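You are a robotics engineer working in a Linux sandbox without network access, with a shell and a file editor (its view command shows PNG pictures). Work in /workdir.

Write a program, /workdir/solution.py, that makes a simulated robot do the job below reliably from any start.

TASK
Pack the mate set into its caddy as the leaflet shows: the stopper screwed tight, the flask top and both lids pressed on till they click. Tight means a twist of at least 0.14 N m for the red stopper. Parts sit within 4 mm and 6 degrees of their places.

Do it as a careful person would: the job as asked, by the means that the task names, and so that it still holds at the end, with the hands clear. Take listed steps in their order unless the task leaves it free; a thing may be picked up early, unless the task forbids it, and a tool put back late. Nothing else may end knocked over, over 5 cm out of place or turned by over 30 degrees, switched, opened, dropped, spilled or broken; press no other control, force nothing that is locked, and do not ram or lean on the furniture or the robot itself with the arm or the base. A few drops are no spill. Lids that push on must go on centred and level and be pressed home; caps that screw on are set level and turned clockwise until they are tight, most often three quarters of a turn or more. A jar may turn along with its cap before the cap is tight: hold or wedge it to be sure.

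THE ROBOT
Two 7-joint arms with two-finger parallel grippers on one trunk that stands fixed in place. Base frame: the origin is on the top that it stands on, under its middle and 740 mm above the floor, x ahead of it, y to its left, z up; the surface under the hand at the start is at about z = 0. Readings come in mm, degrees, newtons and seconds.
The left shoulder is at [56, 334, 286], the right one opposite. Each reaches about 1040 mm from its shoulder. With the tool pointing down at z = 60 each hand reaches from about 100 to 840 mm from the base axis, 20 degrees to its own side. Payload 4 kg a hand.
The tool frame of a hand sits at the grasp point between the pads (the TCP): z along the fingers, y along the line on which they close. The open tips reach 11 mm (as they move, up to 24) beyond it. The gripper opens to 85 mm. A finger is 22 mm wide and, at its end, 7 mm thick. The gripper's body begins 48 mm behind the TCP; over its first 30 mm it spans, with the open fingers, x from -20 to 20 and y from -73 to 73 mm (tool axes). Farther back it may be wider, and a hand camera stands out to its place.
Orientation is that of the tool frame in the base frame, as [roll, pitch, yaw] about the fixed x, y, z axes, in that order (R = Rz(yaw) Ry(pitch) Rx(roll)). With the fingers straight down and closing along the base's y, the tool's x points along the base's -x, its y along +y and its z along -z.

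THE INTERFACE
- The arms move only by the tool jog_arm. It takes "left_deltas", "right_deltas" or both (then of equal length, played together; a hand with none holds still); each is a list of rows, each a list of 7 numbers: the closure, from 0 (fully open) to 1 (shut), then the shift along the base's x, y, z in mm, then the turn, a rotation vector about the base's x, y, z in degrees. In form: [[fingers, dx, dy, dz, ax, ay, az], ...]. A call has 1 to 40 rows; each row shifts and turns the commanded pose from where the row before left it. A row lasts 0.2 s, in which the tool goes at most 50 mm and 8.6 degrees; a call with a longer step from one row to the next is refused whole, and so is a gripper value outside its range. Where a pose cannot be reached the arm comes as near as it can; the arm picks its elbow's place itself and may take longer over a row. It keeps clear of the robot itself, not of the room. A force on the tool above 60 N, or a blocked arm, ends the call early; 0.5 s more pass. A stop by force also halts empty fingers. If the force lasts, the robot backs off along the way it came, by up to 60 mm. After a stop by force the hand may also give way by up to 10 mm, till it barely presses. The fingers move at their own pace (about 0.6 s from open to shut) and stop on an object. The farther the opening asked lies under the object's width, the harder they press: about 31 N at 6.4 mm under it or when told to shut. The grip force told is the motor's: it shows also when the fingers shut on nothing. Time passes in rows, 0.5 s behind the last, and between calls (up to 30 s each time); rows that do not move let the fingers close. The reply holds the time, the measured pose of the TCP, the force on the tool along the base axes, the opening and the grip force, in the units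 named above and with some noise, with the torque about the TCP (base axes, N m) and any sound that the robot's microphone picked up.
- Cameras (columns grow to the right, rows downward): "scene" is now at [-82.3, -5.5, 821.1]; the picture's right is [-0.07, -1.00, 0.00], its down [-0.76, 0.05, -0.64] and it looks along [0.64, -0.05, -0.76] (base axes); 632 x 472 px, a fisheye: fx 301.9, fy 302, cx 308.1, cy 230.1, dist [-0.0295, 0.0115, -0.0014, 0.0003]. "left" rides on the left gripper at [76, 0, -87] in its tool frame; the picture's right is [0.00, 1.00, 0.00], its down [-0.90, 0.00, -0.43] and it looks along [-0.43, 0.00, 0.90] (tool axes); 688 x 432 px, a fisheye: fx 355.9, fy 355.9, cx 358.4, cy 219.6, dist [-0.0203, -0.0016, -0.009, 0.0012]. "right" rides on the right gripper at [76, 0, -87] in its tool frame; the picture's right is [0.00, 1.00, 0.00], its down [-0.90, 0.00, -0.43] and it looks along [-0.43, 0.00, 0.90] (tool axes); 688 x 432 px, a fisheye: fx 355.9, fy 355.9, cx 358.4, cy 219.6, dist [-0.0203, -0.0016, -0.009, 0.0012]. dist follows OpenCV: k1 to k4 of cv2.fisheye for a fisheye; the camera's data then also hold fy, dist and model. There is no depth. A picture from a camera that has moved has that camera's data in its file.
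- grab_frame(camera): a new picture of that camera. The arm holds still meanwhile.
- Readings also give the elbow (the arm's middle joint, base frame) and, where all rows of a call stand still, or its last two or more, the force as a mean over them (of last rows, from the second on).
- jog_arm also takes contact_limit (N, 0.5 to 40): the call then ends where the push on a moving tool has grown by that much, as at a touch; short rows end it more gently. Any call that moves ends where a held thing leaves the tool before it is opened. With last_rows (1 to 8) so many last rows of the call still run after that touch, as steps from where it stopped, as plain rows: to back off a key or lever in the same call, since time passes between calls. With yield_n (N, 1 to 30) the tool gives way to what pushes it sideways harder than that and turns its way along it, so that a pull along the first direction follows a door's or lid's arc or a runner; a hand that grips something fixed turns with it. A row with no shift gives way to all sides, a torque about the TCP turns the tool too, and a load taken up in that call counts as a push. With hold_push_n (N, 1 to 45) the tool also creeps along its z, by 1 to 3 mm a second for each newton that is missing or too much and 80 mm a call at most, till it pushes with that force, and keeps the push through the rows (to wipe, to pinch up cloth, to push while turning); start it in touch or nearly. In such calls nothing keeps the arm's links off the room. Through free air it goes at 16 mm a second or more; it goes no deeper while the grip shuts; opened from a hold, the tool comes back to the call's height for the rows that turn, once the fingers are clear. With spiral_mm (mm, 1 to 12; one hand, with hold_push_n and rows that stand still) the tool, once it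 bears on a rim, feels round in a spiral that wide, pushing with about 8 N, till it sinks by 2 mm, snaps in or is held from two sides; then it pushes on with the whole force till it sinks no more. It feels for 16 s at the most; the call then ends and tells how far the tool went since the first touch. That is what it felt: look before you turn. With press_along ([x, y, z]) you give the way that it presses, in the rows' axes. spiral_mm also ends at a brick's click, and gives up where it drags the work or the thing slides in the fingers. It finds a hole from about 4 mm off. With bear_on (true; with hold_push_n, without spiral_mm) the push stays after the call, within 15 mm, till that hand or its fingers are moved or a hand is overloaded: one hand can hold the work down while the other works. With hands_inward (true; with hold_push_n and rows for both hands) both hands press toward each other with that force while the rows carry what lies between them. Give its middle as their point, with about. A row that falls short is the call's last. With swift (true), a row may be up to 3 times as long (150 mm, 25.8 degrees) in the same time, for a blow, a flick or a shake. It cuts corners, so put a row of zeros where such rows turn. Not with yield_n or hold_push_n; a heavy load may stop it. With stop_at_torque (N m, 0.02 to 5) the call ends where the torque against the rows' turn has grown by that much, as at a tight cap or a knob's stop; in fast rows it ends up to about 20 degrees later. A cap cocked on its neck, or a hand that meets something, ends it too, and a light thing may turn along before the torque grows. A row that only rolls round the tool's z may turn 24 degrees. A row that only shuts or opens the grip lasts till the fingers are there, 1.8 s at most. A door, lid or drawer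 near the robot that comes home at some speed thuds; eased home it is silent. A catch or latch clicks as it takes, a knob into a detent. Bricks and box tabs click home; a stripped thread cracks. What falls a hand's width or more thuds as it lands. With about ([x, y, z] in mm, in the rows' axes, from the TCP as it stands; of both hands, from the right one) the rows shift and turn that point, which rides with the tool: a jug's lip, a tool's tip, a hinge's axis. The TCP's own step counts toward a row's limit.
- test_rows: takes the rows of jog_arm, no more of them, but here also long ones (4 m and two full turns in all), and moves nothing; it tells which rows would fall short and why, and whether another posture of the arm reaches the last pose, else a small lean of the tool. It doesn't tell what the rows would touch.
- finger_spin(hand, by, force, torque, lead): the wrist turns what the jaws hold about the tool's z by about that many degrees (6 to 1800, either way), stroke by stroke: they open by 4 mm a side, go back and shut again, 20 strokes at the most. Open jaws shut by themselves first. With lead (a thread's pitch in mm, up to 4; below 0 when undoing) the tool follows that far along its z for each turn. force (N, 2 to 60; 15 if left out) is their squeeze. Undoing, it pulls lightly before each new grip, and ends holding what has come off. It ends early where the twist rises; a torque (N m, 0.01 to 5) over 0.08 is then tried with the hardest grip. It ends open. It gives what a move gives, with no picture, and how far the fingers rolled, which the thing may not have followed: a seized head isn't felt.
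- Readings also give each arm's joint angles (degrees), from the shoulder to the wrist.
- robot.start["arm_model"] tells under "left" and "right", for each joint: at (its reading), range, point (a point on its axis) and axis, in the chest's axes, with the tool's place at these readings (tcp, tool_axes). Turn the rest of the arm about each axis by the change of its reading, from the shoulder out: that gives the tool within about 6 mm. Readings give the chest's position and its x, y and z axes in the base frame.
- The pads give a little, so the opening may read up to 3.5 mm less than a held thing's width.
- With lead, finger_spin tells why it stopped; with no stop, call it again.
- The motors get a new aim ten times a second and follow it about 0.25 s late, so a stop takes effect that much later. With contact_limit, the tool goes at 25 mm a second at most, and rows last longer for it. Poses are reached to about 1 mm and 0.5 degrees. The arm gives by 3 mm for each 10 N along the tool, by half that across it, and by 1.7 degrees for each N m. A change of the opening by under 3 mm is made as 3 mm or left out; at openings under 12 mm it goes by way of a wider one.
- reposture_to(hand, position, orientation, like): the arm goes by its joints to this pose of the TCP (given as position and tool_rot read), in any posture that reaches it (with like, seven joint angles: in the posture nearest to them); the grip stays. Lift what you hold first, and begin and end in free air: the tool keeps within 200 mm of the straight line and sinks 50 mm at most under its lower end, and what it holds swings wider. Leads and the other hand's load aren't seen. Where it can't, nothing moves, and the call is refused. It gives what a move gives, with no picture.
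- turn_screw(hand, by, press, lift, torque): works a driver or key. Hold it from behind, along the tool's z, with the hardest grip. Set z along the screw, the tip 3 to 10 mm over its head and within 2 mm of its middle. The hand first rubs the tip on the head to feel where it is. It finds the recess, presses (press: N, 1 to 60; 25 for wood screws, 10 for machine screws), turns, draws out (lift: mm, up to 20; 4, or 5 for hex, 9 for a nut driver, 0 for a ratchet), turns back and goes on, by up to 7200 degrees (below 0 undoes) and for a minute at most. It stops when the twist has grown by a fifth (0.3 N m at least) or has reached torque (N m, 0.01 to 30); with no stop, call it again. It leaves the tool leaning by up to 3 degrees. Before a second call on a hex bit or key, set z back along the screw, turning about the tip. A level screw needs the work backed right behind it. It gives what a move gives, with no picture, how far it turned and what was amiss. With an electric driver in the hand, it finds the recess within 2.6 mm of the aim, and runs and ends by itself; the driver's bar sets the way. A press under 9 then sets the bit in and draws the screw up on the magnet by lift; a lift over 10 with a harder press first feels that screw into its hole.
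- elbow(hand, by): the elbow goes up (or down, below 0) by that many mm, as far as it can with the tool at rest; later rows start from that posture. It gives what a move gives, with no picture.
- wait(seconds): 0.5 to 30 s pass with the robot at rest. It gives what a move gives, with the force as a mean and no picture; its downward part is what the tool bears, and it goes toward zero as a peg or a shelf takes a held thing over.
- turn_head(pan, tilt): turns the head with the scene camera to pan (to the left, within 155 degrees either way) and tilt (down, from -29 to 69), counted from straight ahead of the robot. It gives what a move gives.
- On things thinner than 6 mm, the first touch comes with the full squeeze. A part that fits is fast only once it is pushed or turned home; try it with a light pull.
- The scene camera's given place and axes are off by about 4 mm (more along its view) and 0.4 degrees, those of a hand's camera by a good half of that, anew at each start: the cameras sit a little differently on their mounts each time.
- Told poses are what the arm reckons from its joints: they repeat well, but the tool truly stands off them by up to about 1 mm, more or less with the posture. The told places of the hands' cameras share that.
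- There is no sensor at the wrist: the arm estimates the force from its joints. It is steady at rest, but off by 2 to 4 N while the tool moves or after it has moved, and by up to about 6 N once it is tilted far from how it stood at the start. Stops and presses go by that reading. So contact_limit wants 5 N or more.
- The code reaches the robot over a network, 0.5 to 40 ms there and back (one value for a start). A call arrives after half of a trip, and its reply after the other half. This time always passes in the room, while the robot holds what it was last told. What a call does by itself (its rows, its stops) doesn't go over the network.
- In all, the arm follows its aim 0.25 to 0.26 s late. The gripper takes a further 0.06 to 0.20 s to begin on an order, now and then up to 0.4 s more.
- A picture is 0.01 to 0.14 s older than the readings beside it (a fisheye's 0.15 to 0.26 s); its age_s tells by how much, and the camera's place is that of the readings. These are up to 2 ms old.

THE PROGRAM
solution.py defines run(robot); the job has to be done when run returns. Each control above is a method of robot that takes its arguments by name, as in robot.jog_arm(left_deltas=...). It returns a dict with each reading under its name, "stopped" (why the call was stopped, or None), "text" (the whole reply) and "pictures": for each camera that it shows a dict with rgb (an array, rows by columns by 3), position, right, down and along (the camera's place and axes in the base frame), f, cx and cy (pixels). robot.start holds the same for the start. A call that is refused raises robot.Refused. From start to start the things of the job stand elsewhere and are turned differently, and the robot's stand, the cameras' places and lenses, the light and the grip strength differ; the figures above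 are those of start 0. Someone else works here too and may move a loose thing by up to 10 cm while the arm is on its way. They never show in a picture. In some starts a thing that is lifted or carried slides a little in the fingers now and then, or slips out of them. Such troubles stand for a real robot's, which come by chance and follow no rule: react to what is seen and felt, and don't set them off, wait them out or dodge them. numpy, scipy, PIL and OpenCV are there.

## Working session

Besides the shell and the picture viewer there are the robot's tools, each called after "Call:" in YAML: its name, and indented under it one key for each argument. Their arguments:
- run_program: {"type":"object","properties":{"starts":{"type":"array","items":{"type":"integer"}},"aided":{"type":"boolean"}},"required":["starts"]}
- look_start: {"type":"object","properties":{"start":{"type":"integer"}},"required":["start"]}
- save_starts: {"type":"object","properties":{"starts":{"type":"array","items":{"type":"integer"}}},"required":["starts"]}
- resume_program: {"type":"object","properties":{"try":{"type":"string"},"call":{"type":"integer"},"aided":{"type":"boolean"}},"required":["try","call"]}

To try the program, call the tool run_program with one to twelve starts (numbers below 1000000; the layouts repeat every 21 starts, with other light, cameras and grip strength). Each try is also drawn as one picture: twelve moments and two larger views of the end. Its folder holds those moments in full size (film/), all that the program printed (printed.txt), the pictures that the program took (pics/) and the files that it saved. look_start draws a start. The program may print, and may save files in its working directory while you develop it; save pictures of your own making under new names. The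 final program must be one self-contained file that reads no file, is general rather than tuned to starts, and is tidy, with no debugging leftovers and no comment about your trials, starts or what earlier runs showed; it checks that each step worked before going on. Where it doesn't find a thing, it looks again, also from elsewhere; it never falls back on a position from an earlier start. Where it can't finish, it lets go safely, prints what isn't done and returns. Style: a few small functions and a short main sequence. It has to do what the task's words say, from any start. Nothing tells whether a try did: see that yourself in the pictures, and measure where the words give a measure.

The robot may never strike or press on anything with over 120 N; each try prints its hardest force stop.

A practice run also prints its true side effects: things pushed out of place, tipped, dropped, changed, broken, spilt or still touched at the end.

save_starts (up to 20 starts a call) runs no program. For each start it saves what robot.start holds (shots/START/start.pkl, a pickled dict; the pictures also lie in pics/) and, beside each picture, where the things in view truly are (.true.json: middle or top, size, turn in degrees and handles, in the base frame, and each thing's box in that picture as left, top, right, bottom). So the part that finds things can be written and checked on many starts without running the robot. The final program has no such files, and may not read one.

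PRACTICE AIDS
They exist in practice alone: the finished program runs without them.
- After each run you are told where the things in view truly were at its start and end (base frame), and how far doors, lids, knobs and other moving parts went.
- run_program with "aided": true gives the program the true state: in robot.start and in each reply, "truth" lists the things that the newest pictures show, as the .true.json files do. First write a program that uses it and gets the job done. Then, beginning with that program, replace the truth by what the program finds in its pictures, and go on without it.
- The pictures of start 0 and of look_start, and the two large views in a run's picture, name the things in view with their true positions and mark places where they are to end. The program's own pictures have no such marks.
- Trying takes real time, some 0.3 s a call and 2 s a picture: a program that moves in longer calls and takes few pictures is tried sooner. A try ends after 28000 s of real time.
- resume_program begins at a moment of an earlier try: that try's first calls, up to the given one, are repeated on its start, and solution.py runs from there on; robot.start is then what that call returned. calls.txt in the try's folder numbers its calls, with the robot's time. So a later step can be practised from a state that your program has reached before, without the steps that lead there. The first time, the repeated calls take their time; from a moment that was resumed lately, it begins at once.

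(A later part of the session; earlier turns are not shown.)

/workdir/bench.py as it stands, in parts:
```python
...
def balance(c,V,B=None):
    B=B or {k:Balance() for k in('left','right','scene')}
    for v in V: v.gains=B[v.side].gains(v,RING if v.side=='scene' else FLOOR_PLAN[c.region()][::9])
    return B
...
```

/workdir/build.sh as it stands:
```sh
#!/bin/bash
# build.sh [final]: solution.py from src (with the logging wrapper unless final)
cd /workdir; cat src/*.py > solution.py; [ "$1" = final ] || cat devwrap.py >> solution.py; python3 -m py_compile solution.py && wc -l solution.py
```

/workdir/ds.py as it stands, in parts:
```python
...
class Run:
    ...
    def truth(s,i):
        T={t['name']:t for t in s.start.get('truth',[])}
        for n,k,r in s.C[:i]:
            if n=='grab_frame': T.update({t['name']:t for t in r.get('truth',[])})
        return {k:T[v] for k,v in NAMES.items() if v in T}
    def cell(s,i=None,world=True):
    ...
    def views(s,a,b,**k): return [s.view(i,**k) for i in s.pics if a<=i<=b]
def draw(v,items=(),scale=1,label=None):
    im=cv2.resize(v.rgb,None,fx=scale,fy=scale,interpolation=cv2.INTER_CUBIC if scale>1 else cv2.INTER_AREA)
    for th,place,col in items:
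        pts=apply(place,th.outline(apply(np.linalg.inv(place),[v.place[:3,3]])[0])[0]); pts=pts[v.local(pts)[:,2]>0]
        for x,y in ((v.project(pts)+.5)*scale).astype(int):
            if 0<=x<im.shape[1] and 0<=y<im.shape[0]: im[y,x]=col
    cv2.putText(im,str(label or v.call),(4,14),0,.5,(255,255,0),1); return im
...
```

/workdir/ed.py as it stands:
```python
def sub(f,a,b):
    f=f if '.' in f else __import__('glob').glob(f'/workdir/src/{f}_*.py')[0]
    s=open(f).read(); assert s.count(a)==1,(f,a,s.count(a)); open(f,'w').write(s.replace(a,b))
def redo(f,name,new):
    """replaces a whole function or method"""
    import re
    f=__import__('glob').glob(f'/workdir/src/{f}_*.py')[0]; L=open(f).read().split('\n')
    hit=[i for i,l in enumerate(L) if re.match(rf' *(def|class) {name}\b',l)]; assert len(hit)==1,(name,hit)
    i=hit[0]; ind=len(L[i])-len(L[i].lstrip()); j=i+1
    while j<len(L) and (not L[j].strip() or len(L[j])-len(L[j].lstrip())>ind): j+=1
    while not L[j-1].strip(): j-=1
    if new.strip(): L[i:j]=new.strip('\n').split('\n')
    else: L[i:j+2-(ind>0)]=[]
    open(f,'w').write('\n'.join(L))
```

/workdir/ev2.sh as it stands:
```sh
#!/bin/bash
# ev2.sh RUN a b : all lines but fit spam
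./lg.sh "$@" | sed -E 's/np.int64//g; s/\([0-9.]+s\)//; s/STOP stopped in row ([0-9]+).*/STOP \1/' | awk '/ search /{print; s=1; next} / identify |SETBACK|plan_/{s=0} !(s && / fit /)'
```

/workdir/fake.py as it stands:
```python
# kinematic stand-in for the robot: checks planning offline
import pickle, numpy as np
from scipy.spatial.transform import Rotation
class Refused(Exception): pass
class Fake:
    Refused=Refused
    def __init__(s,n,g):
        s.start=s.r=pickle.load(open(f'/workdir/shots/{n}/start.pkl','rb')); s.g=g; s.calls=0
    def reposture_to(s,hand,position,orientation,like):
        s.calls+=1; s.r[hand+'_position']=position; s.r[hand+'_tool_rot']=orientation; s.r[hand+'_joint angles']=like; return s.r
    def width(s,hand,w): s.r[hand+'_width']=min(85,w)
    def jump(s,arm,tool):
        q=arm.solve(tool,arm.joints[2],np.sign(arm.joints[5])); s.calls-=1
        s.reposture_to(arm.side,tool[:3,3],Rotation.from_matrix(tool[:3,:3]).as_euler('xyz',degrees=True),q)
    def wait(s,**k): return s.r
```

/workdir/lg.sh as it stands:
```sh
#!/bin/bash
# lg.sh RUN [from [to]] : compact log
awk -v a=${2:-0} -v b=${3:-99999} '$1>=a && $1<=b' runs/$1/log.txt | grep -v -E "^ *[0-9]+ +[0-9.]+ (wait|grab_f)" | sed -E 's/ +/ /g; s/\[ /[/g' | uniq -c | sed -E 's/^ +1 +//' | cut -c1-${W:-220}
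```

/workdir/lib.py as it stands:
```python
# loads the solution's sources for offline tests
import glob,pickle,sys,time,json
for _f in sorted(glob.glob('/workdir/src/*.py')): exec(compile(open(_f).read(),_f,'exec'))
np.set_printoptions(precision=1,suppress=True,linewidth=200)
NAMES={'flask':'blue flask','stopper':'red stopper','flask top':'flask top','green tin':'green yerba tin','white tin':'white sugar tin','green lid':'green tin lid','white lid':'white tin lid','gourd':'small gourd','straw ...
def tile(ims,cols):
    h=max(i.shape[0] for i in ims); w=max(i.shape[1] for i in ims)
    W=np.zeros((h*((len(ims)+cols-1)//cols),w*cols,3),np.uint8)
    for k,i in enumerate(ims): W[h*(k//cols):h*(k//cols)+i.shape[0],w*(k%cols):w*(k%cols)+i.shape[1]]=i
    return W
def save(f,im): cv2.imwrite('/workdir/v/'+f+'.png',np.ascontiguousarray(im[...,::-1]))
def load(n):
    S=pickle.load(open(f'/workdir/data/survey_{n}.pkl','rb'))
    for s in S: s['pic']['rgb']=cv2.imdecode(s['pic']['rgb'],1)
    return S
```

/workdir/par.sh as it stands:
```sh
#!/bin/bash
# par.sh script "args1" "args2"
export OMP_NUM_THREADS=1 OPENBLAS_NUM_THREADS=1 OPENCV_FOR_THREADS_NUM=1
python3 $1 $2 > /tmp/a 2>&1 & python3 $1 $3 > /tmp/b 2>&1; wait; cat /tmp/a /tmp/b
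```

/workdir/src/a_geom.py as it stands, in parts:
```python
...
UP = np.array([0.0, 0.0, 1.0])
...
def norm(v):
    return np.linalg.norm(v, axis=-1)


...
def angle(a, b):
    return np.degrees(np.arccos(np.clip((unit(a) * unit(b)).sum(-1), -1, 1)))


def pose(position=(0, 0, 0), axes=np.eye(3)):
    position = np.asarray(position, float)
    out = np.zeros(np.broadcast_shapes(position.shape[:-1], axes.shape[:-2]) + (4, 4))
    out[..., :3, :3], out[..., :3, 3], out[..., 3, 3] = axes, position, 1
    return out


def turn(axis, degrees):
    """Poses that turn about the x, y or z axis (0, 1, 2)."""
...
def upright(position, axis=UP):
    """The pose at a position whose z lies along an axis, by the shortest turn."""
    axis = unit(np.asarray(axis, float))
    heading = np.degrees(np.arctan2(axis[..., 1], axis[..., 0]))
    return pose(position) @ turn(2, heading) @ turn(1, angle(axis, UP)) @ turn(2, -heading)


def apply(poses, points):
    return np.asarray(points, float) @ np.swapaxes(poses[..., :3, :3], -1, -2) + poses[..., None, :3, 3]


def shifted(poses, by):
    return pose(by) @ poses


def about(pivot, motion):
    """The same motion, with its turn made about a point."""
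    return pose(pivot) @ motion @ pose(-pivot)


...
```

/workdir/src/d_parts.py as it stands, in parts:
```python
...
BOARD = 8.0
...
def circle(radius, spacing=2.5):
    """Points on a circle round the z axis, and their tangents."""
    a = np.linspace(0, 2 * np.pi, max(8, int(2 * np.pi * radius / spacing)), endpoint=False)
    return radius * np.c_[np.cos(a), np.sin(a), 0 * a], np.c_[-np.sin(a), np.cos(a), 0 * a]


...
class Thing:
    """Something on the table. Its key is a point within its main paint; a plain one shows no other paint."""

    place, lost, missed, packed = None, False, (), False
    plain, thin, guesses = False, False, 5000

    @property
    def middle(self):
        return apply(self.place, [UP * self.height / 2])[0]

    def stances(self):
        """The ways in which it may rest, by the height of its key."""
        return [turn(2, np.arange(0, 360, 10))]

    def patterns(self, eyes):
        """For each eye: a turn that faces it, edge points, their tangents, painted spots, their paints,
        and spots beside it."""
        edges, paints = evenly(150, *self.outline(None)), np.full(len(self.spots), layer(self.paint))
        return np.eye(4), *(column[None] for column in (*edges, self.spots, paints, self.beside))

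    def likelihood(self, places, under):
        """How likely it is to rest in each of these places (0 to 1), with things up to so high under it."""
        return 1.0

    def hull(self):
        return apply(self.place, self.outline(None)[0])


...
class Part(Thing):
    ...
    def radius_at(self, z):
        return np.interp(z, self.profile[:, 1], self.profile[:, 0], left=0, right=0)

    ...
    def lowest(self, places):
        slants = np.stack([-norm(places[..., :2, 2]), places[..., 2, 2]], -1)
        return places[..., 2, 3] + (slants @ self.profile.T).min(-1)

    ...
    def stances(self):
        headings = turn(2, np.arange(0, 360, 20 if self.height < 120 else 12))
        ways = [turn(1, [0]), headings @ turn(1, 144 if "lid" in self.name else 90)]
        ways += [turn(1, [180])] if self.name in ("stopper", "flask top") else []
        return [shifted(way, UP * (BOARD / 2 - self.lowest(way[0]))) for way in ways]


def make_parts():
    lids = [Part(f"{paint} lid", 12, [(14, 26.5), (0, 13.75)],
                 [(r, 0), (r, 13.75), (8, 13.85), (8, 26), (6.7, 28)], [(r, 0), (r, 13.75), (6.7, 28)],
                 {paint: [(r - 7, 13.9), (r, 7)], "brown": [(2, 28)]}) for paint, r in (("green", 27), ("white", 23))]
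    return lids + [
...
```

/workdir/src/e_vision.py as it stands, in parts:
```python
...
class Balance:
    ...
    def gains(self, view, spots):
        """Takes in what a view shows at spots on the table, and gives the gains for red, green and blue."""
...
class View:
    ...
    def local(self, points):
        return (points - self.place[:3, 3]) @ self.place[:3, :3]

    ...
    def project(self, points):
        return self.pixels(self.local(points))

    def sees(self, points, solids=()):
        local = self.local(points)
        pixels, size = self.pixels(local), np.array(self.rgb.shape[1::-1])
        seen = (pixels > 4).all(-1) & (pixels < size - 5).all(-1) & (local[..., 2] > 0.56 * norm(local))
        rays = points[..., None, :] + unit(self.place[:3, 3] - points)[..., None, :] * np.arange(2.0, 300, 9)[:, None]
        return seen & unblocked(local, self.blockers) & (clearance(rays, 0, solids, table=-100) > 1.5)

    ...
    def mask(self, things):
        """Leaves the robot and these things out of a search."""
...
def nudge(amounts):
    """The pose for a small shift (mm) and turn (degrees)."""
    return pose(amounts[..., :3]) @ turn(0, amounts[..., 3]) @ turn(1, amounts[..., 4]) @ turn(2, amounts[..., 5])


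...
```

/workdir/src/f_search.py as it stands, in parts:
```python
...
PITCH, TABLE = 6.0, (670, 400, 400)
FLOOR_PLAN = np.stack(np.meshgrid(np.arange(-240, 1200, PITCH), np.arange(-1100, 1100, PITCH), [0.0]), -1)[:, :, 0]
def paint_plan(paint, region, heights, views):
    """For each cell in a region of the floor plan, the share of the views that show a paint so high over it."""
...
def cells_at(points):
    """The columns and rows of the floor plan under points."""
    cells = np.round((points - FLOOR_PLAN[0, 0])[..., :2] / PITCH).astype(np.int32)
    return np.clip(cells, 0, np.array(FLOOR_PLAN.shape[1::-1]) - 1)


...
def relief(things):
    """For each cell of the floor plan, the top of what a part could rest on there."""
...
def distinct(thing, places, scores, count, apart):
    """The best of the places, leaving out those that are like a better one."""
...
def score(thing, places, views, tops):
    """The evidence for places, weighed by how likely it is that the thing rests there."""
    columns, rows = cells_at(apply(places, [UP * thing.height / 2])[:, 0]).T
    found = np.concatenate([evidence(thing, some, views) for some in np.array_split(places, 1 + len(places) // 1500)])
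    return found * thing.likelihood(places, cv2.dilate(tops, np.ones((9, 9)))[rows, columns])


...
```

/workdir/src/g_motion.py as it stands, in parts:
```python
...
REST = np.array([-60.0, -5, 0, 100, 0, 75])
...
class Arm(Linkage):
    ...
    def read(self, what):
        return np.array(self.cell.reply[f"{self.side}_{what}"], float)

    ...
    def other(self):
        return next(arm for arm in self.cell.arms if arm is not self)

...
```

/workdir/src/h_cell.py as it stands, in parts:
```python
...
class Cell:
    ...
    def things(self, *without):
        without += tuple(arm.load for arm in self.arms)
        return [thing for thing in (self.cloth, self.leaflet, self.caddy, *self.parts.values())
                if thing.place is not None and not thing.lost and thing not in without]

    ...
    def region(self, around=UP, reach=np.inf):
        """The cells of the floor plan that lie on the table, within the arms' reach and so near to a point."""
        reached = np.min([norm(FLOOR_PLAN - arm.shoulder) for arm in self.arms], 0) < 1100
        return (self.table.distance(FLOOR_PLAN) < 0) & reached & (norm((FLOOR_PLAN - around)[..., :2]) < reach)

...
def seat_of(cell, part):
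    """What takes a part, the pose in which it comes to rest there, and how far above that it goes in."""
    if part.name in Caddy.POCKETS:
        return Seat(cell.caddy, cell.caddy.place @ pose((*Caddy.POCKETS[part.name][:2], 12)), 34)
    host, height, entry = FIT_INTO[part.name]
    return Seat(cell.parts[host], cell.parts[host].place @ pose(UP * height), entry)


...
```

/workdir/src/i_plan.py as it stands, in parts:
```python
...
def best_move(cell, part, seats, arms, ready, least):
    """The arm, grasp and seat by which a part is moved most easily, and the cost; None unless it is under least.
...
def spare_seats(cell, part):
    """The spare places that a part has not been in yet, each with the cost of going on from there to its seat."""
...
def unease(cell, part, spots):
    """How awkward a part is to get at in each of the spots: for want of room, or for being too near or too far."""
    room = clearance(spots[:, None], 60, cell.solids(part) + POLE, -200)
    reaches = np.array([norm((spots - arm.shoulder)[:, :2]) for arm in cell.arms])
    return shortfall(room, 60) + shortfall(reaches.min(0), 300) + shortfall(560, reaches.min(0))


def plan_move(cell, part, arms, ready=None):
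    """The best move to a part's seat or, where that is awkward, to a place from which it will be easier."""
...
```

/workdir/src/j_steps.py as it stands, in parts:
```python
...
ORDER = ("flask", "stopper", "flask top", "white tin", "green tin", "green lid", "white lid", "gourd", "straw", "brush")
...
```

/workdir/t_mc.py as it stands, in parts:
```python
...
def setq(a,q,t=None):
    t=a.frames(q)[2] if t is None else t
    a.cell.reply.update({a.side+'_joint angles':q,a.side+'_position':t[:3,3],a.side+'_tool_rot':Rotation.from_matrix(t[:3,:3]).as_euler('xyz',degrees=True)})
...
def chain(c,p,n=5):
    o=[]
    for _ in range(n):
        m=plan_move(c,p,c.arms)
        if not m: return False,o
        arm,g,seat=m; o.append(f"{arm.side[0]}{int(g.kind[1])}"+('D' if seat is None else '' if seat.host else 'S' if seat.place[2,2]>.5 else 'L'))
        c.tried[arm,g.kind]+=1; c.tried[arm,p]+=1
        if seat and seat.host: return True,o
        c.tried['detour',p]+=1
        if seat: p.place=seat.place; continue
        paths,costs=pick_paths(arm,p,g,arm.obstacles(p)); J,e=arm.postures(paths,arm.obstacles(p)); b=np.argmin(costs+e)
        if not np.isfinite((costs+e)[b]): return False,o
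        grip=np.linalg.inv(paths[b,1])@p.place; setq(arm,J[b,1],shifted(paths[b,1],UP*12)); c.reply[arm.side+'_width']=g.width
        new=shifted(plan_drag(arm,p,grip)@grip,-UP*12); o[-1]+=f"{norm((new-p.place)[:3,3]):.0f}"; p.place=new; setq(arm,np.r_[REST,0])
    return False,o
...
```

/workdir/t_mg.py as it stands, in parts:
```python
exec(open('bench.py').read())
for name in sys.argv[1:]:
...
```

```bash
cd /workdir && cat > t_100.py <<'EOF'
exec(open('t_mc.py').read().split("if __name__")[0])
R=Run('033_start100'); c=R.cell(294); p=c.parts['green tin']
for k in ORDER[:4]: q=c.parts[k]; q.place=seat_of(c,q).place; q.packed=True
for a in c.arms: setq(a,np.r_[REST,0])
for hd in (0,45,100,200,290):
    c.spares={}; c.tried.clear()
    p.place=pose((643,79,26))@turn(2,hd)@turn(1,90)@pose(-UP*50)
    t=time.process_time(); S=spare_seats(c,p); print(hd,round(time.process_time()-t,1),[(s.place[:3,3].round().tolist(),int(s.place[2,2]>.5),round(s.onward,1)) for s in S][:6])
    for i in range(4):
        t=time.process_time(); print('  direct %.1f spare %.1f drag %.1f unease %.0f'%(best_move(c,p,[seat_of(c,p)],c.arms,None,32)[1],best_move(c,p,S,c.arms,None,32)[1],best_move(c,p,[],c.arms,None,32)[1],unease(c,p,p.middle[None])[0]),round(time.process_time()-t,1))
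        t=time.process_time(); arm,g,seat=plan_move(c,p,c.arms); print('  ->',arm.side,g.kind[1:],seat and (seat.place[:3,3].round(),int(seat.place[2,2]>.5),round(seat.onward,1)),round(time.process_time()-t,1))
        if not seat or seat.host: break
        p.place=seat.place; c.tried['detour',p]+=1; S[:]=[s for s in S if s is not seat]
EOF
OMP_NUM_THREADS=1 timeout 560 python3 t_100.py 2>&1 | sed 's/np.int64//g; s/np.float64//g'
```

```text
0 12.6 [([156.0, 34.0, 0.0], 1, (3.4)), ([270.0, 130.0, 0.0], 1, (3.6)), ([144.0, 166.0, 0.0], 1, (3.6)), ([12.0, 172.0, 0.0], 1, (3.7)), ([648.0, 124.0, 0.0], 1, (3.8)), ([546.0, 208.0, 0.0], 1, (3.8))]
  direct 32.0 spare 13.8 drag 1.8 unease 154 14.9
  -> left ((75), (0)) (array([426., 676.,   0.]), 1, (4.0)) 9.9
  direct 3.5 spare 4.8 drag 1.1 unease 36 3.2
  -> left ((12), (180)) (array([477., 112.,  12.]), 1, 0) 2.6
45 12.3 [([156.0, 34.0, 0.0], 1, (3.4)), ([270.0, 130.0, 0.0], 1, (3.6)), ([144.0, 166.0, 0.0], 1, (3.6)), ([12.0, 172.0, 0.0], 1, (3.7)), ([648.0, 124.0, 0.0], 1, (3.8)), ([546.0, 208.0, 0.0], 1, (3.8))]
  direct 32.0 spare 10.1 drag 1.5 unease 154 15.0
  -> left ((62), (180)) (array([144., 166.,   0.]), 1, (3.6)) 10.9
  direct 3.3 spare 5.1 drag 1.2 unease 116 3.9
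  -> right ((37), (180)) (array([477., 112.,  12.]), 1, 0) 2.4
100 12.3 [([156.0, 34.0, 0.0], 1, (3.4)), ([270.0, 130.0, 0.0], 1, (3.6)), ([144.0, 166.0, 0.0], 1, (3.6)), ([12.0, 172.0, 0.0], 1, (3.7)), ([648.0, 124.0, 0.0], 1, (3.8)), ([546.0, 208.0, 0.0], 1, (3.8))]
  direct 8.1 spare 7.7 drag 1.5 unease 154 10.5
  -> left ((50), (180)) (array([156.,  34.,   0.]), 1, (3.4)) 7.0
  direct 3.1 spare 5.2 drag 1.2 unease 10 5.6
  -> right ((37), (180)) (array([477., 112.,  12.]), 1, 0) 2.5
200 12.9 [([156.0, 34.0, 0.0], 1, (3.4)), ([270.0, 130.0, 0.0], 1, (3.6)), ([144.0, 166.0, 0.0], 1, (3.6)), ([12.0, 172.0, 0.0], 1, (3.7)), ([648.0, 124.0, 0.0], 1, (3.8)), ([546.0, 208.0, 0.0], 1, (3.8))]
  direct 32.0 spare 14.5 drag 1.5 unease 154 15.3
  -> left ((88), (180)) (array([ 223., -278.,   26.]), 0, (9.0)) 10.9
  direct 9.0 spare 9.2 drag 1.7 unease 154 15.6
  -> left ((50), (180)) (array([156.,  34.,   0.]), 1, (3.4)) 8.2
  direct 3.1 spare 5.2 drag 1.2 unease 10 5.7
  -> right ((37), (180)) (array([477., 112.,  12.]), 1, 0) 2.5
290 13.0 [([156.0, 34.0, 0.0], 1, (3.4)), ([270.0, 130.0, 0.0], 1, (3.6)), ([144.0, 166.0, 0.0], 1, (3.6)), ([12.0, 172.0, 0.0], 1, (3.7)), ([648.0, 124.0, 0.0], 1, (3.8)), ([546.0, 208.0, 0.0], 1, (3.8))]
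  direct 32.0 spare 16.7 drag 1.4 unease 154 11.9
  -> left ((130), (180)) None 12.0
```

```bash
cd /workdir && cat ds.py | head -80; cat sim.py | head -60
```

```text
# recorded runs as data: Run(name).views(a,b) for calls a..b
exec(open('/workdir/lib.py').read())
import re,os,copy
class _R:
    Refused=Exception
class Run:
    def __init__(s,name):
        s.name=name; s.start,s.C=pickle.load(open(f'/workdir/runs/{name}/calls.pkl','rb')); s.log=open(f'/workdir/runs/{name}/log.txt').read().split('\n')
        s.files=[f for f in sorted(glob.glob(f'/workdir/keep/{name}/*.png'),key=lambda f:int(os.path.basename(f).split('_')[0])) if '/000_' not in f]
        s.ctx={}; s.mounts=[]
        for l in s.log:
            m=re.match(r' *(\d+) +[\d.]+ grab_f (\S*) (\w+)',l)
            if m: s.ctx[int(m[1])]=m[2]; side=m[3]
            m=re.match(r' *(\d+) .*identify caddy.*mount \[([^]]*)\] (\[[^]]*\])',l)
            if m: s.mounts.append((int(m[1]),side,pose(np.array(m[2].split(),float),Rotation.from_rotvec(eval(m[3]),degrees=True).as_matrix())))
        s.pics=list(s.ctx); s.surveyed=next((int(l.split()[0]) for l in s.log if re.match(r' *\d+ +[\d.]+ +survey ',l)),None)
    def events(s,pat): return [(int(l.split()[0]),l) for l in s.log if re.search(pat,l)]
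    def reply(s,i): return next(r for n,k,r in s.C[:i][::-1] if isinstance(r,dict) and 'clock' in r)
    def truth(s,i):
        T={t['name']:t for t in s.start.get('truth',[])}
        for n,k,r in s.C[:i]:
            if n=='grab_frame': T.update({t['name']:t for t in r.get('truth',[])})
        return {k:T[v] for k,v in NAMES.items() if v in T}
    def cell(s,i=None,world=True):
        r=_R(); r.start=s.start; c=Cell(r)
        if i: c.reply=s.reply(i)
        if world:
            W=pickle.load(open(f'/workdir/runs/{s.name}/world.pkl','rb')); c.table=Solid(W['table'],TABLE); c.bare=W['bare']; c.clutter=[Solid(p,h) for p,h in W['clutter']]
            T=s.truth(max(i or 0,s.surveyed))
            for t in (c.leaflet,c.caddy,*c.parts.values()):
                t.place=W['places'].get(t.name); u=T.get(t.name)
                if u and not isinstance(t,Part): t.place=pose(np.array(u['centre'])*(1,1,0))@turn(2,u['yaw'])
                elif u and (u['tilt']<4 or t.place is None or norm(t.middle-u['centre'])>20): t.place=pose(np.array(u['centre'])-UP*t.height/2)
        return c
    def view(s,i,calibrated=False):
        n,k,r=s.C[i-1]; side=k['camera']; p=dict(r['pictures'][side]); p['rgb']=cv2.imread(s.files[p['rgb']])[...,::-1].copy()
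        c=s.cell(i,False); axes=Rotation.from_matrix(np.c_[p['right'],p['down'],p['along']]).as_matrix()
        if side=='scene': v=View(p,pose(p['position'],axes),c.robot_balls())
        else:
            tool=pose(c.reply[side+'_position'],axes@CAMERA[:3,:3].T); mount=CAMERA
            for j,sd,m in s.mounts:
                if sd==side and (j<i or calibrated): mount=mount@m
            v=View(p,tool@mount,c.robot_balls(),tool)
        v.call,v.side=i,side; return v
    def views(s,a,b,**k): return [s.view(i,**k) for i in s.pics if a<=i<=b]
def draw(v,items=(),scale=1,label=None):
    im=cv2.resize(v.rgb,None,fx=scale,fy=scale,interpolation=cv2.INTER_CUBIC if scale>1 else cv2.INTER_AREA)
    for th,place,col in items:
        pts=apply(place,th.outline(apply(np.linalg.inv(place),[v.place[:3,3]])[0])[0]); pts=pts[v.local(pts)[:,2]>0]
        for x,y in ((v.project(pts)+.5)*scale).astype(int):
            if 0<=x<im.shape[1] and 0<=y<im.shape[0]: im[y,x]=col
    cv2.putText(im,str(label or v.call),(4,14),0,.5,(255,255,0),1); return im
if __name__=='__main__':
    R=Run(sys.argv[1]); V=R.views(int(sys.argv[2]),int(sys.argv[3])); sc=float(sys.argv[4]) if len(sys.argv)>4 else .5
    save('a',tile([draw(v,scale=sc) for v in V],max(1,int(2.1/sc))))
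# kinematic dry run of the whole program on saved worlds, with perfect sight: finds crashes and planning dead ends
import sys,os
exec(open('/workdir/lib.py').read())
class Refused(Exception): pass
class Sim:
    Refused=Refused
    def __init__(s,n):
        s.start=pickle.load(open(f'/workdir/shots/{n}/start.pkl','rb')); s.r={k:v for k,v in s.start.items() if k not in('pictures','truth')}; s.r['stopped']=None; s.r['text']=''
        s.L={k:Linkage(s.start,k) for k in('left','right')}; s.hold={}; s.short=0
    def tool(s,h): return pose(s.r[h+'_position'],Rotation.from_euler('xyz',s.r[h+'_tool_rot'],degrees=True).as_matrix())
    def set(s,h,t,q): s.r.update({h+'_position':t[:3,3].tolist(),h+'_tool_rot':Rotation.from_matrix(t[:3,:3]).as_euler('xyz',degrees=True).tolist(),h+'_joint angles':list(q)})
    def out(s,dt,**k): s.r['clock']+=dt; return dict(s.r,**k)
    def reposture_to(s,hand,position,orientation,like):
        d=np.abs(np.array(like)-s.r[hand+'_joint angles']).max(); s.set(hand,pose(position,Rotation.from_euler('xyz',orientation,degrees=True).as_matrix()),like); return s.out(1+d/18)
    def jog_arm(s,left_deltas=None,right_deltas=None,**k):
        h='left' if left_deltas else 'right'; rows=np.array(left_deltas or right_deltas); t=s.tool(h); q=np.array(s.r[h+'_joint angles'])
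        assert len(rows)<=40 and norm(rows[:,1:4]).max()<=50 and norm(rows[:,4:]).max()<=8.6
        t=pose(t[:3,3]+rows[:,1:4].sum(0),Rotation.from_rotvec(rows[:,4:].sum(0),degrees=True).as_matrix()@t[:3,:3])
        if sys._getframe(1).f_code.co_name=='call' and 'contact_limit' in k and k['contact_limit']!=12: t=shifted(t,UP*(15 if k['contact_limit']==6 else 8))
        q2=s.L[h].solve(t,q[2])
        if s.L[h].slack(q2)<0 or np.abs(q2-q).max()>100: _log('OUT OF REACH',q,q2); s.short+=1; q2=q
        s.set(h,t,q2); s.r[h+'_width']=max(85*(1-rows[-1,0]),s.hold.get(h,0) if rows[-1,0]==1 else 0)
        if rows[-1,0]<1: s.hold.pop(h,0)
        return s.out(.5+.2*len(rows),heard='snap' if 'press' in _stack2() else None)
    def wait(s,seconds): return s.out(1)
    def turn_head(s,**k): return s.out(1)
    def finger_spin(s,hand,**k): s.r[hand+'_width']=44; return s.out(90,stopped='torque asked',**{'fingers rolled':890})
    def grab_frame(s,camera):
        p=dict(s.start['pictures'][camera])
        if camera!='scene': c=s.tool(camera)@CAMERA; p.update(position=c[:3,3],right=c[:3,0],down=c[:3,1],along=c[:3,2])
        else: p.update(position=np.array([-90.4,0,810.8]),right=np.array([0,-1.,0]),down=np.array([-.847,0,-.5316]),along=np.array([.5316,0,-.847]))
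        return dict(pictures={camera:p},stopped=None)
def _stack2():
    f=sys._getframe(); o=[]
    while f: o.append(f.f_code.co_name); f=f.f_back
    return o
W={}
def search(th,v,region,known): return W['places'][th.name][None],np.array([.7])
def fit(th,place,v,give,solids=(),frame=None,mount_give=0.0): return place,.9,np.eye(4)
def evidence(th,places,v): return np.full(len(places),.7)
def identify(c,th,v,mount_give=0):
    for x in v: x.mask([])
    return np.eye(4)
def find_table(v): return Solid(W['table'],TABLE)
def find_cloth(*a): return Cloth()
def find_stand(c): return [Solid(p,h) for p,h in W['clutter']]
def paint_plan(*a): return (W['bare']>0)*1.0
Balance.gains=lambda *a:np.ones(3)
View.maps=property(lambda v:np.zeros((17,*v.rgb.shape[:2]),np.uint8))
_rf=reach_for
def reach_for(arm,part,grasp,*a):
    f=arm.fingers
    def g(w):
        if w==0: sim.hold[arm.side]=grasp.width
        return f(w)
    arm.fingers=g
    try: return _rf(arm,part,grasp,*a)
    finally: del arm.fingers
_fl=Arm.flaws; _ro=Arm.route; CH=[]
def flaws(*a): CH[-1]+=1; return _fl(*a)
```

```bash
cd /workdir && python3 - <<'EOF'
exec(open('ed.py').read())
sub('t_mc.py',"        if seat: p.place=seat.place; continue","        if seat: p.place=seat.place; c.spares[p][:]=[s for s in c.spares[p] if s is not seat]; continue")
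EOF
timeout 570 ./par.sh t_mc.py "0 40 1" "40 80 1"
```

```text
(no output)
```

```bash
cd /workdir && cat /tmp/a /tmp/b; ps aux | grep t_mc | head
```

```text
ok   1 green lid T144 at [ 82. 191.] room 61 dcad 305 dcol 141 r130D40 r130D40 r105L r12S l0 41s
ok   6 green lid T144 at [605. 641.] room 58 dcad 327 dcol 628 l105L l0S l12 25s
ok   7 white lid T144 at [877. 218.] room 99 dcad 169 dcol 825 l110D100 l125L r0S l0 35s
ok   15 white lid T144 at [702.  45.] room 70 dcad 96 dcol 702 r130D100 r130D100 l125L l37 39s
ok   16 green lid T144 at [274. 399.] room 99 dcad 284 dcol 225 l105L r12S l0 25s
ok   43 white lid T144 at [364. 125.] room 50 dcad 186 dcol 367 l105L l12S l0 35s
FAIL 45 green lid T144 at [714. 158.] room 2 dcad 31 dcol 676 13s
FAIL 48 white tin T90 at [446. 194.] room 1 dcad 28 dcol 410 26s
ok   52 white lid T144 at [399. 238.] room 72 dcad 86 dcol 351 l125L l0S l12 29s
ok   55 straw T90 at [277. 229.] room 99 dcad 200 dcol 239 l110D0 r88L r50 85s
ok   57 white lid T144 at [ 660. -133.] room 46 dcad 71 dcol 632 l125L l25S r0 25s
agent    10416  0.0  0.0   4320  2636 ?        S    18:08   0:00 grep t_mc
```

```bash
cd /workdir && W=200 ./ev2.sh 033_start103 415 470 | head -70; python3 ds.py 033_start103 425 452 0.7
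```

```text
417 954.6 repost look_at>go>travel>hop l p[710.7 80.5 155.7] F[-2. 0.4 -0.3] w84.8 q[20 61 -2 33 1 83 43]
418 957.4 repost look_at>go>travel>hop l p[710.8 78.7 155.4] F[-1.6 0.6 0.2] w84.8 q[21 61 1 33 -1 83 2]
419 960.2 repost look_at>go>travel>hop l p[710. 77.5 155.5] F[-1.4 -0.1 2.2] w84.8 q[22 61 1 34 0 83 -40]
420 963.0 repost look_at>go>travel>hop l p[709.8 76.9 155.6] F[-0.9 -0.8 0. ] w84.8 q[22 61 2 34 0 82 -82]
422 964.1 search gourd v2 [0.56, 0.43, 0.38, 0.36] [718.1 76.3 42.9] T13 err[0.1 1.3 -0.1] t13 
422 964.1 identify gourd [717.7 75.6 43.1] T12 err[-0.3 0.6 0.1] t13 share 0.80 like 0.58 
422 964.1 plan_move gourd left (0, 0) h83 cost 2.6 
423 968.0 jog_ar move>pick>reach_for>fingers l p[709.4 76.8 155. ] F[-1.2 -1. -0.4] w72.0
424 969.8 repost reach_for>go>travel>hop l p[694. 75.7 159.5] F[-1.2 0.9 1.6] w72.0 q[24 51 1 56 4 63 -85]
426 970.8 fit gourd v3 share 0.78 [717.7 75.5 43.1] T11 err[-0.3 0.5 0.1] t13 
427 972.2 jog_ar move>pick>reach_for>slide l p[698.7 76.3 135.5] F[-1.9 1.2 0. ] w72.0
428 975.0 jog_ar move>pick>reach_for>slide l p[709.1 75.6 85.2] F[-2.1 0.4 0.5] w72.0
429 976.3 jog_ar move>pick>reach_for>fingers l p[709.1 75.5 85.6] F[-2.2 0.4 0.5] w51.6
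430 978.0 jog_ar pack>move>pick>slide l p[709.7 75.6 135.8] F[-3.1 -0.8 -0.6] w51.6
432 979.1 measure_grip gourd share 0.81 grip [0.1 0.6 82. ] was [0.4 0. 82.4] tilted 0.2 [718.9 75. 93.4] T12 err[-0.1 -1. 0.4] t12 
433 982.0 repost carry>go>travel>hop l p[566.3 286.6 236. ] F[-2.1 0.3 1.1] w0.0 q[5 30 1 80 0 70 -90] STOP stopped (left hand): the held thing left the tool; the commanded pose is now the measured on
433 982.0 SETBACK the gourd slipped out of the fingers
434 983.7 jog_ar recover>find_again>fingers l p[567. 286.8 235.4] F[-2.9 1.2 0.7] w84.8
435 985.1 jog_ar recover>find_again>fingers r p[226.2 -615.3 372.8] F[1.3 0. 0. ] w85.2
436 987.7 repost look_at>go>travel>hop l p[563.1 243.5 339.4] F[-2.4 0.7 -0.1] w84.8 q[7 29 -1 62 -2 91 -54]
439 992.6 repost look_at>go>travel>hop l p[569.7 232.1 339. ] F[-2.2 -0.1 0.3] w84.8 q[10 29 -1 62 1 89 4]
440 996.2 repost look_at>go>travel>hop l p[576.7 221. 339.8] F[-2.3 0.3 1.6] w84.8 q[13 29 -1 62 3 88 61]
442 997.2 search gourd v2 [0.37, 0.36, 0.34, 0.33] [597.7 411.7 36.2] T104 err[45.7 119.7 -22.8] t50 
443 1000.4 repost look_at>go>travel>hop l p[585.1 264.9 340.9] F[-2.5 -0.5 0.3] w84.8 q[8 29 -1 61 3 88 21]
444 1003.2 repost look_at>go>travel>hop l p[589.3 310.4 342.6] F[-2.5 0.1 0.3] w84.8 q[3 29 0 61 2 88 -18]
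445 1005.9 repost look_at>go>travel>hop l p[589.8 355. 344.3] F[-2.2 -0.6 0.4] w84.8 q[-1 29 1 61 2 88 -58]
446 1008.6 repost look_at>go>travel>hop l p[586.1 400.5 345.9] F[-1.6 -0.3 1.6] w84.8 q[-6 29 2 61 1 88 -98]
449 1011.7 repost look_at>go>travel>hop l p[522.3 486.6 327.4] F[-2.4 1. 0.8] w84.8 q[-31 20 0 82 -20 74 -99]
451 1012.8 search gourd v4 [0.29, 0.28, 0.27, 0.27] [772.1 277.6 34.7] T103 err[220.1 -14.4 -24.3] t50 
452 1016.7 repost look_at>go>travel>hop l p[410.5 100. 333.2] F[-2.4 1.8 0.5] w84.8 q[25 13 0 88 -11 77 -90]
453 1020.0 repost look_at>go>travel>hop l p[100.1 -20.1 339.6] F[-1.5 0.5 0.4] w84.8 q[79 6 -2 94 -3 80 -80]
456 1023.9 repost look_at>go>travel>hop l p[225.8 -20.2 283.5] F[-2.3 0.8 -0.1] w84.8 q[46 28 0 84 -24 94 -41]
459 1028.1 repost look_at>go>travel>hop l p[333.2 -22.1 242.9] F[-1.6 -0.2 -0.9] w84.8 q[44 31 -1 79 -10 84 0]
460 1030.9 repost look_at>go>travel>hop l p[449.4 -27.1 229.6] F[-2.4 -0.6 0.4] w84.8 q[43 34 -2 74 3 74 41]
461 1033.7 repost look_at>go>travel>hop l p[562.1 -37.3 245. ] F[-2.3 -0.7 0. ] w84.8 q[42 37 -1 69 16 63 84]
462 1036.5 repost look_at>go>travel>hop l p[662.5 -55.3 283.8] F[-3.4 0.5 0.3] w84.8 q[41 40 -1 64 29 53 125]
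465 1041.2 repost look_at>go>travel>hop l p[673.5 12.8 250.5] F[-2.3 0.2 -0.9] w84.8 q[32 42 -1 59 14 61 71]
466 1044.7 repost look_at>go>travel>hop l p[676.4 57.8 236. ] F[-2.1 1.4 0. ] w84.8 q[22 45 0 54 -4 70 18]
467 1048.1 repost look_at>go>travel>hop l p[682.8 89.4 247.6] F[-2. 1.2 1.8] w84.8 q[13 47 1 49 -20 77 -36]
468 1051.5 repost look_at>go>travel>hop l p[696. 121.9 283.4] F[-2.1 2.9 0.1] w84.8 q[3 50 1 43 -36 86 -90]
```

View /workdir/v/a.png

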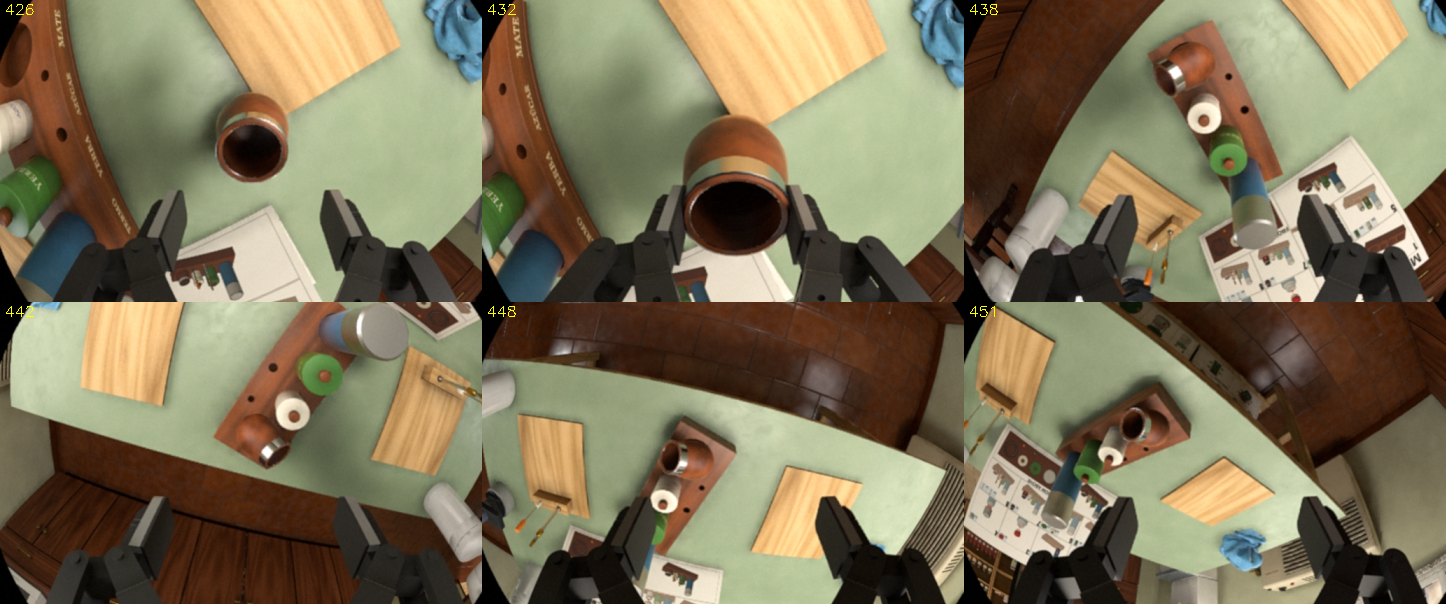

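```bash
cd /workdir && python3 - <<'EOF'
exec(open('ed.py').read())
sub('d',"""    place, lost, missed, packed = None, False, (), False
""","""    place, lost, missed, packed, hunches = None, False, (), False, np.zeros((0, 4, 4))
""")
sub('d',"""        return [shifted(way, UP * (BOARD / 2 - self.lowest(way[0]))) for way in ways]
""","""        return [shifted(way, UP * (BOARD / 2 - self.lowest(way[0]))) for way in ways]

    def askew(self, seat):
        \"\"\"Poses in which it may get stuck at a seat.\"\"\"
        shifts, axes = np.random.default_rng(0).normal(0, 1, (2, 4000, 3))
        return seat @ upright(UP * (self.height / 2 + 10) + 8 * shifts, UP + axes) @ pose(-UP * self.height / 2)
""")
redo('f','search','''
def painted_places(thing, views, region, tops):
    """Poses in which a thing would rest with its key where the views show its paint."""
    for stances in thing.stances():
        keys, stride = apply(stances, [thing.key])[:, 0], 1 + int(thing.radius / 40)
        in_hole = thing.thin and len(stances) == 1
        rise = (tops - BOARD) * (not in_hole)
        plan = paint_plan(thing.paint, region, keys[0, 2] + rise, views)
        plan = cv2.GaussianBlur(plan, (0, 0), thing.radius / PITCH / 2.5)[::stride, ::stride].ravel()
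        cells = (FLOOR_PLAN + np.multiply.outer(rise, UP))[::stride, ::stride].reshape(-1, 3)
        best = np.argsort(-plan)[:min(thing.guesses // len(stances), 1500, 1 + (plan > 0.35 * plan.max()).sum())]
        yield shifted(stances, cells[best, None] - keys * (1, 1, 0)).reshape(-1, 4, 4)


def search(thing, views, region, known):
    """The likeliest places of a thing over a region of the floor plan, with their scores, the best first."""
    dice, tops = np.random.default_rng(0), relief(known if isinstance(thing, Part) else [])
    known = [other for other in known if not thing.thin or other.thin or isinstance(other, Leaflet)]
    for view in views:
        view.mask(known)
    hunches = thing.hunches[region[tuple(cells_at(thing.hunches[:, :3, 3]).T[::-1])]]
    places = np.concatenate([*painted_places(thing, views, region, tops), hunches]
                            + [[thing.place]] * (thing.place is not None))
    for view in views if len(hunches) else ():
        view.mask([other for other in known if not isinstance(other, Caddy)])
    places, scores = distinct(thing, places, score(thing, places, views, tops), 24, max(10, thing.radius / 2))
    stir = np.array([3, 3, 2.5, *[min(6, 400 / thing.height)] * 3] if isinstance(thing, Part) else [8, 8, 0, 0, 0, 3])
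    for size in (1.5, 1.5, 1, 1, 0.7, 0.7, 0.5, 0.3):
        stirs = nudge(dice.normal(0, size, (len(places), 14, 6)) * stir)
        tries = about(apply(places, [thing.key]), stirs) @ places[:, None]
        tries[:, 0] = places
        scores = score(thing, tries.reshape(-1, 4, 4), views, tops).reshape(len(places), -1)
        places, scores = tries[np.arange(len(places)), scores.argmax(1)], scores.max(1)
    return distinct(thing, places, scores, 4, max(25, thing.radius))
''')
EOF
./build.sh; cat lib.py | head -20
cat > t_103.py <<'EOF'
exec(open('bench.py').read())
def cellat(R,i,name):
    c=R.cell(i); p=c.parts[name]
    for k in ORDER[:ORDER.index(name)]: q=c.parts[k]; q.place=seat_of(c,q).place; q.packed=True
    p.hunches=p.askew(seat_of(c,p).place); p.lost=True
    return c,p
R=Run('033_start103'); c,p=cellat(R,442,'gourd'); p.place=pose((566,286,150)); S=R.views(0,R.surveyed); B=balance(c,S)
for a,b in ((438,442),(438,451),(438,500)):
    V=R.views(a,b); balance(c,V,B); t=time.process_time()
    P,s=search(p,V,c.region(p.middle,260),c.things(p))
    print(len(V),[(apply(q,[UP*39])[0].round().tolist(),round(angle(q[:3,2],UP)),round(x,2)) for q,x in zip(P,s)],R.truth(442)['gourd']['centre'],time.process_time()-t)
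V=R.views(438,451); balance(c,V,B)
save('a',tile([draw(v,[(p,P[0],(0,255,255))],1) for v in V],2))
EOF
OMP_NUM_THREADS=1 python3 t_103.py | sed 's/np.float64//g'
```

```text
1910 solution.py
# loads the solution's sources for offline tests
import glob,pickle,sys,time,json
for _f in sorted(glob.glob('/workdir/src/*.py')): exec(compile(open(_f).read(),_f,'exec'))
np.set_printoptions(precision=1,suppress=True,linewidth=200)
NAMES={'flask':'blue flask','stopper':'red stopper','flask top':'flask top','green tin':'green yerba tin','white tin':'white sugar tin','green lid':'green tin lid','white lid':'white tin lid','gourd':'small gourd','straw':'metal straw','brush':'straw brush','caddy':'mate caddy','leaflet':'mate set leaflet'}
def tile(ims,cols):
    h=max(i.shape[0] for i in ims); w=max(i.shape[1] for i in ims)
    W=np.zeros((h*((len(ims)+cols-1)//cols),w*cols,3),np.uint8)
    for k,i in enumerate(ims): W[h*(k//cols):h*(k//cols)+i.shape[0],w*(k%cols):w*(k%cols)+i.shape[1]]=i
    return W
def save(f,im): cv2.imwrite('/workdir/v/'+f+'.png',np.ascontiguousarray(im[...,::-1]))
def load(n):
    S=pickle.load(open(f'/workdir/data/survey_{n}.pkl','rb'))
    for s in S: s['pic']['rgb']=cv2.imdecode(s['pic']['rgb'],1)
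    return S
2 [([555.0, 294.0, 64.0], 51, (0.47)), ([550.0, 305.0, 53.0], 26, (0.42)), ([550.0, 296.0, 63.0], 102, (0.41)), ([562.0, 299.0, 54.0], 59, (0.4))] [552.0, 292.0, 59.0] 0.6215572500000004
4 [([552.0, 294.0, 62.0], 48, (0.49)), ([541.0, 304.0, 47.0], 20, (0.4)), ([554.0, 307.0, 46.0], 83, (0.4)), ([566.0, 280.0, 49.0], 64, (0.38))] [552.0, 292.0, 59.0] 1.139484779
14 [([552.0, 294.0, 62.0], 48, (0.49)), ([541.0, 304.0, 47.0], 20, (0.4)), ([554.0, 307.0, 46.0], 83, (0.4)), ([580.0, 290.0, 63.0], 90, (0.39))] [552.0, 292.0, 59.0] 2.7448849489999994
```

```bash
cd /workdir && cat > t_103b.py <<'EOF'
exec(open('bench.py').read())
for name in sorted(os.listdir('keep'))[int(sys.argv[1])::6]:
    try: R=Run(name); c=R.cell(R.surveyed)
    except Exception as e: continue
    S=R.views(0,R.surveyed); B=balance(c,S); o=[]
    for k in ('gourd','green tin','white tin','flask','brush'):
        p=c.parts[k]; seat=seat_of(c,p).place; p.hunches=p.askew(seat)
        V=[v for v in S if v.side!='scene' and v.sees(seat[None,:3,3]+UP*40)[0]]; V.sort(key=lambda v:norm(v.local(seat[:3,3]))); V=V[:2]
        if len(V)<2: continue
        true=p.place; p.place=None
        P,s=search(p,V,c.region(seat[:3,3],40),c.things(p)); p.place=true
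        o.append(f"{k} {s[0]:.2f}")
    print(name,*o,flush=True)
EOF
timeout 500 ./par.sh t_103b.py 0 3
```

```text
020_start0 gourd 0.42 green tin 0.28 white tin 0.29 flask 0.26 brush 0.36
020_start4 gourd 0.39 green tin 0.29 white tin 0.30 flask 0.25 brush 0.35
025_start16 gourd 0.39 green tin 0.30 white tin 0.28 flask 0.26 brush 0.34
025_start7 gourd 0.41 green tin 0.30 white tin 0.31 flask 0.27 brush 0.33
026_start23 gourd 0.40 green tin 0.29 white tin 0.32 flask 0.24 brush 0.36
026_start36 gourd 0.43 brush 0.39
027_start31 gourd 0.41 green tin 0.27 white tin 0.35 flask 0.27 brush 0.36
027_start51 gourd 0.41 green tin 0.30 white tin 0.38 flask 0.28 brush 0.34
030_start67 gourd 0.44 green tin 0.30 white tin 0.30 flask 0.26 brush 0.35
030_start73 gourd 0.37 green tin 0.27 white tin 0.30 flask 0.23 brush 0.30
031_start79 gourd 0.44 green tin 0.27 white tin 0.32 flask 0.24 brush 0.32
031_start94 gourd 0.42 green tin 0.29 white tin 0.33 flask 0.25 brush 0.35
033_start105 gourd 0.45 green tin 0.30 white tin 0.30 flask 0.25 brush 0.36
033_start98 gourd 0.48 green tin 0.30 white tin 0.31 flask 0.24 brush 0.37
020_start15 gourd 0.43 green tin 0.28 white tin 0.30 flask 0.23 brush 0.39
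025_start11 gourd 0.44 green tin 0.30 white tin 0.32 flask 0.25 brush 0.36
025_start19 gourd 0.45 green tin 0.29 white tin 0.32 flask 0.25 brush 0.39
026_start19 gourd 0.46 green tin 0.29 white tin 0.32 flask 0.26 brush 0.38
026_start30 gourd 0.46 green tin 0.30 white tin 0.32 brush 0.38
027_start22 gourd 0.44 green tin 0.28 white tin 0.29 flask 0.27 brush 0.38
027_start42 gourd 0.44 green tin 0.29 white tin 0.29 flask 0.25 brush 0.36
030_start64 gourd 0.46 green tin 0.29 white tin 0.30 flask 0.28 brush 0.36
030_start70 gourd 0.43 green tin 0.28 white tin 0.42 flask 0.26 brush 0.35
031_start76 gourd 0.44 green tin 0.28 white tin 0.31 flask 0.26 brush 0.32
031_start82 gourd 0.39 green tin 0.29 white tin 0.53 flask 0.29 brush 0.28
033_start101 gourd 0.42 green tin 0.29 white tin 0.37 flask 0.35 brush 0.34
033_start111 gourd 0.42 green tin 0.28 white tin 0.43 flask 0.27 brush 0.31
```

```bash
cd /workdir && cat > t_band.py <<'EOF'
exec(open('bench.py').read())
rows=[]
for name in sorted(os.listdir('keep'))[::9]:
    try: R=Run(name); c=R.cell(R.surveyed)
    except Exception as e: continue
    S=R.views(0,R.surveyed); B=balance(c,S); p=c.parts['gourd']
    for v in S:
        if v.side=='scene' or norm(v.local(p.middle))>480: continue
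        eye=apply(np.linalg.inv(p.place),[v.place[:3,3]])[0]
        col=np.minimum(v.rgb*v.gains/v.gains.min()/255,1); H=cv2.cvtColor(cv2.GaussianBlur(col,(0,0),.8),cv2.COLOR_RGB2HSV)
        o=[]
        for z in (58,62,66,69,72,75):
            pts=circle(p.radius_at(z),6)[0]+UP*z; pts=pts[angle(pts*(1,1,0),eye)<62]; w=apply(p.place,pts); w=w[v.sees(w)] if len(w) else w
            if len(w)<3: break
            h=H[tuple(v.project(w).round().astype(int).T[::-1])]; o.append(np.median(h,0))
        if len(o)==6: print(name,v.call,int(angle(eye,UP)),' | '.join(f"{x[0]:3.0f} {x[1]:.2f} {x[2]:.2f}" for x in o))
EOF
OMP_NUM_THREADS=1 timeout 500 python3 t_band.py
```

```text
030_start64 29 33  21 0.74 0.78 |  22 0.70 0.75 |  29 0.54 0.87 |  32 0.50 0.96 |  33 0.49 0.98 |  32 0.46 0.97
031_start82 50 35  21 0.72 0.69 |  26 0.62 0.73 |  33 0.50 0.81 |  34 0.50 0.89 |  37 0.46 0.76 |  33 0.43 0.78
033_start105 32 29  22 0.63 0.28 |  25 0.55 0.28 |  45 0.31 0.34 |  67 0.22 0.43 |  81 0.22 0.46 |  80 0.20 0.46
```

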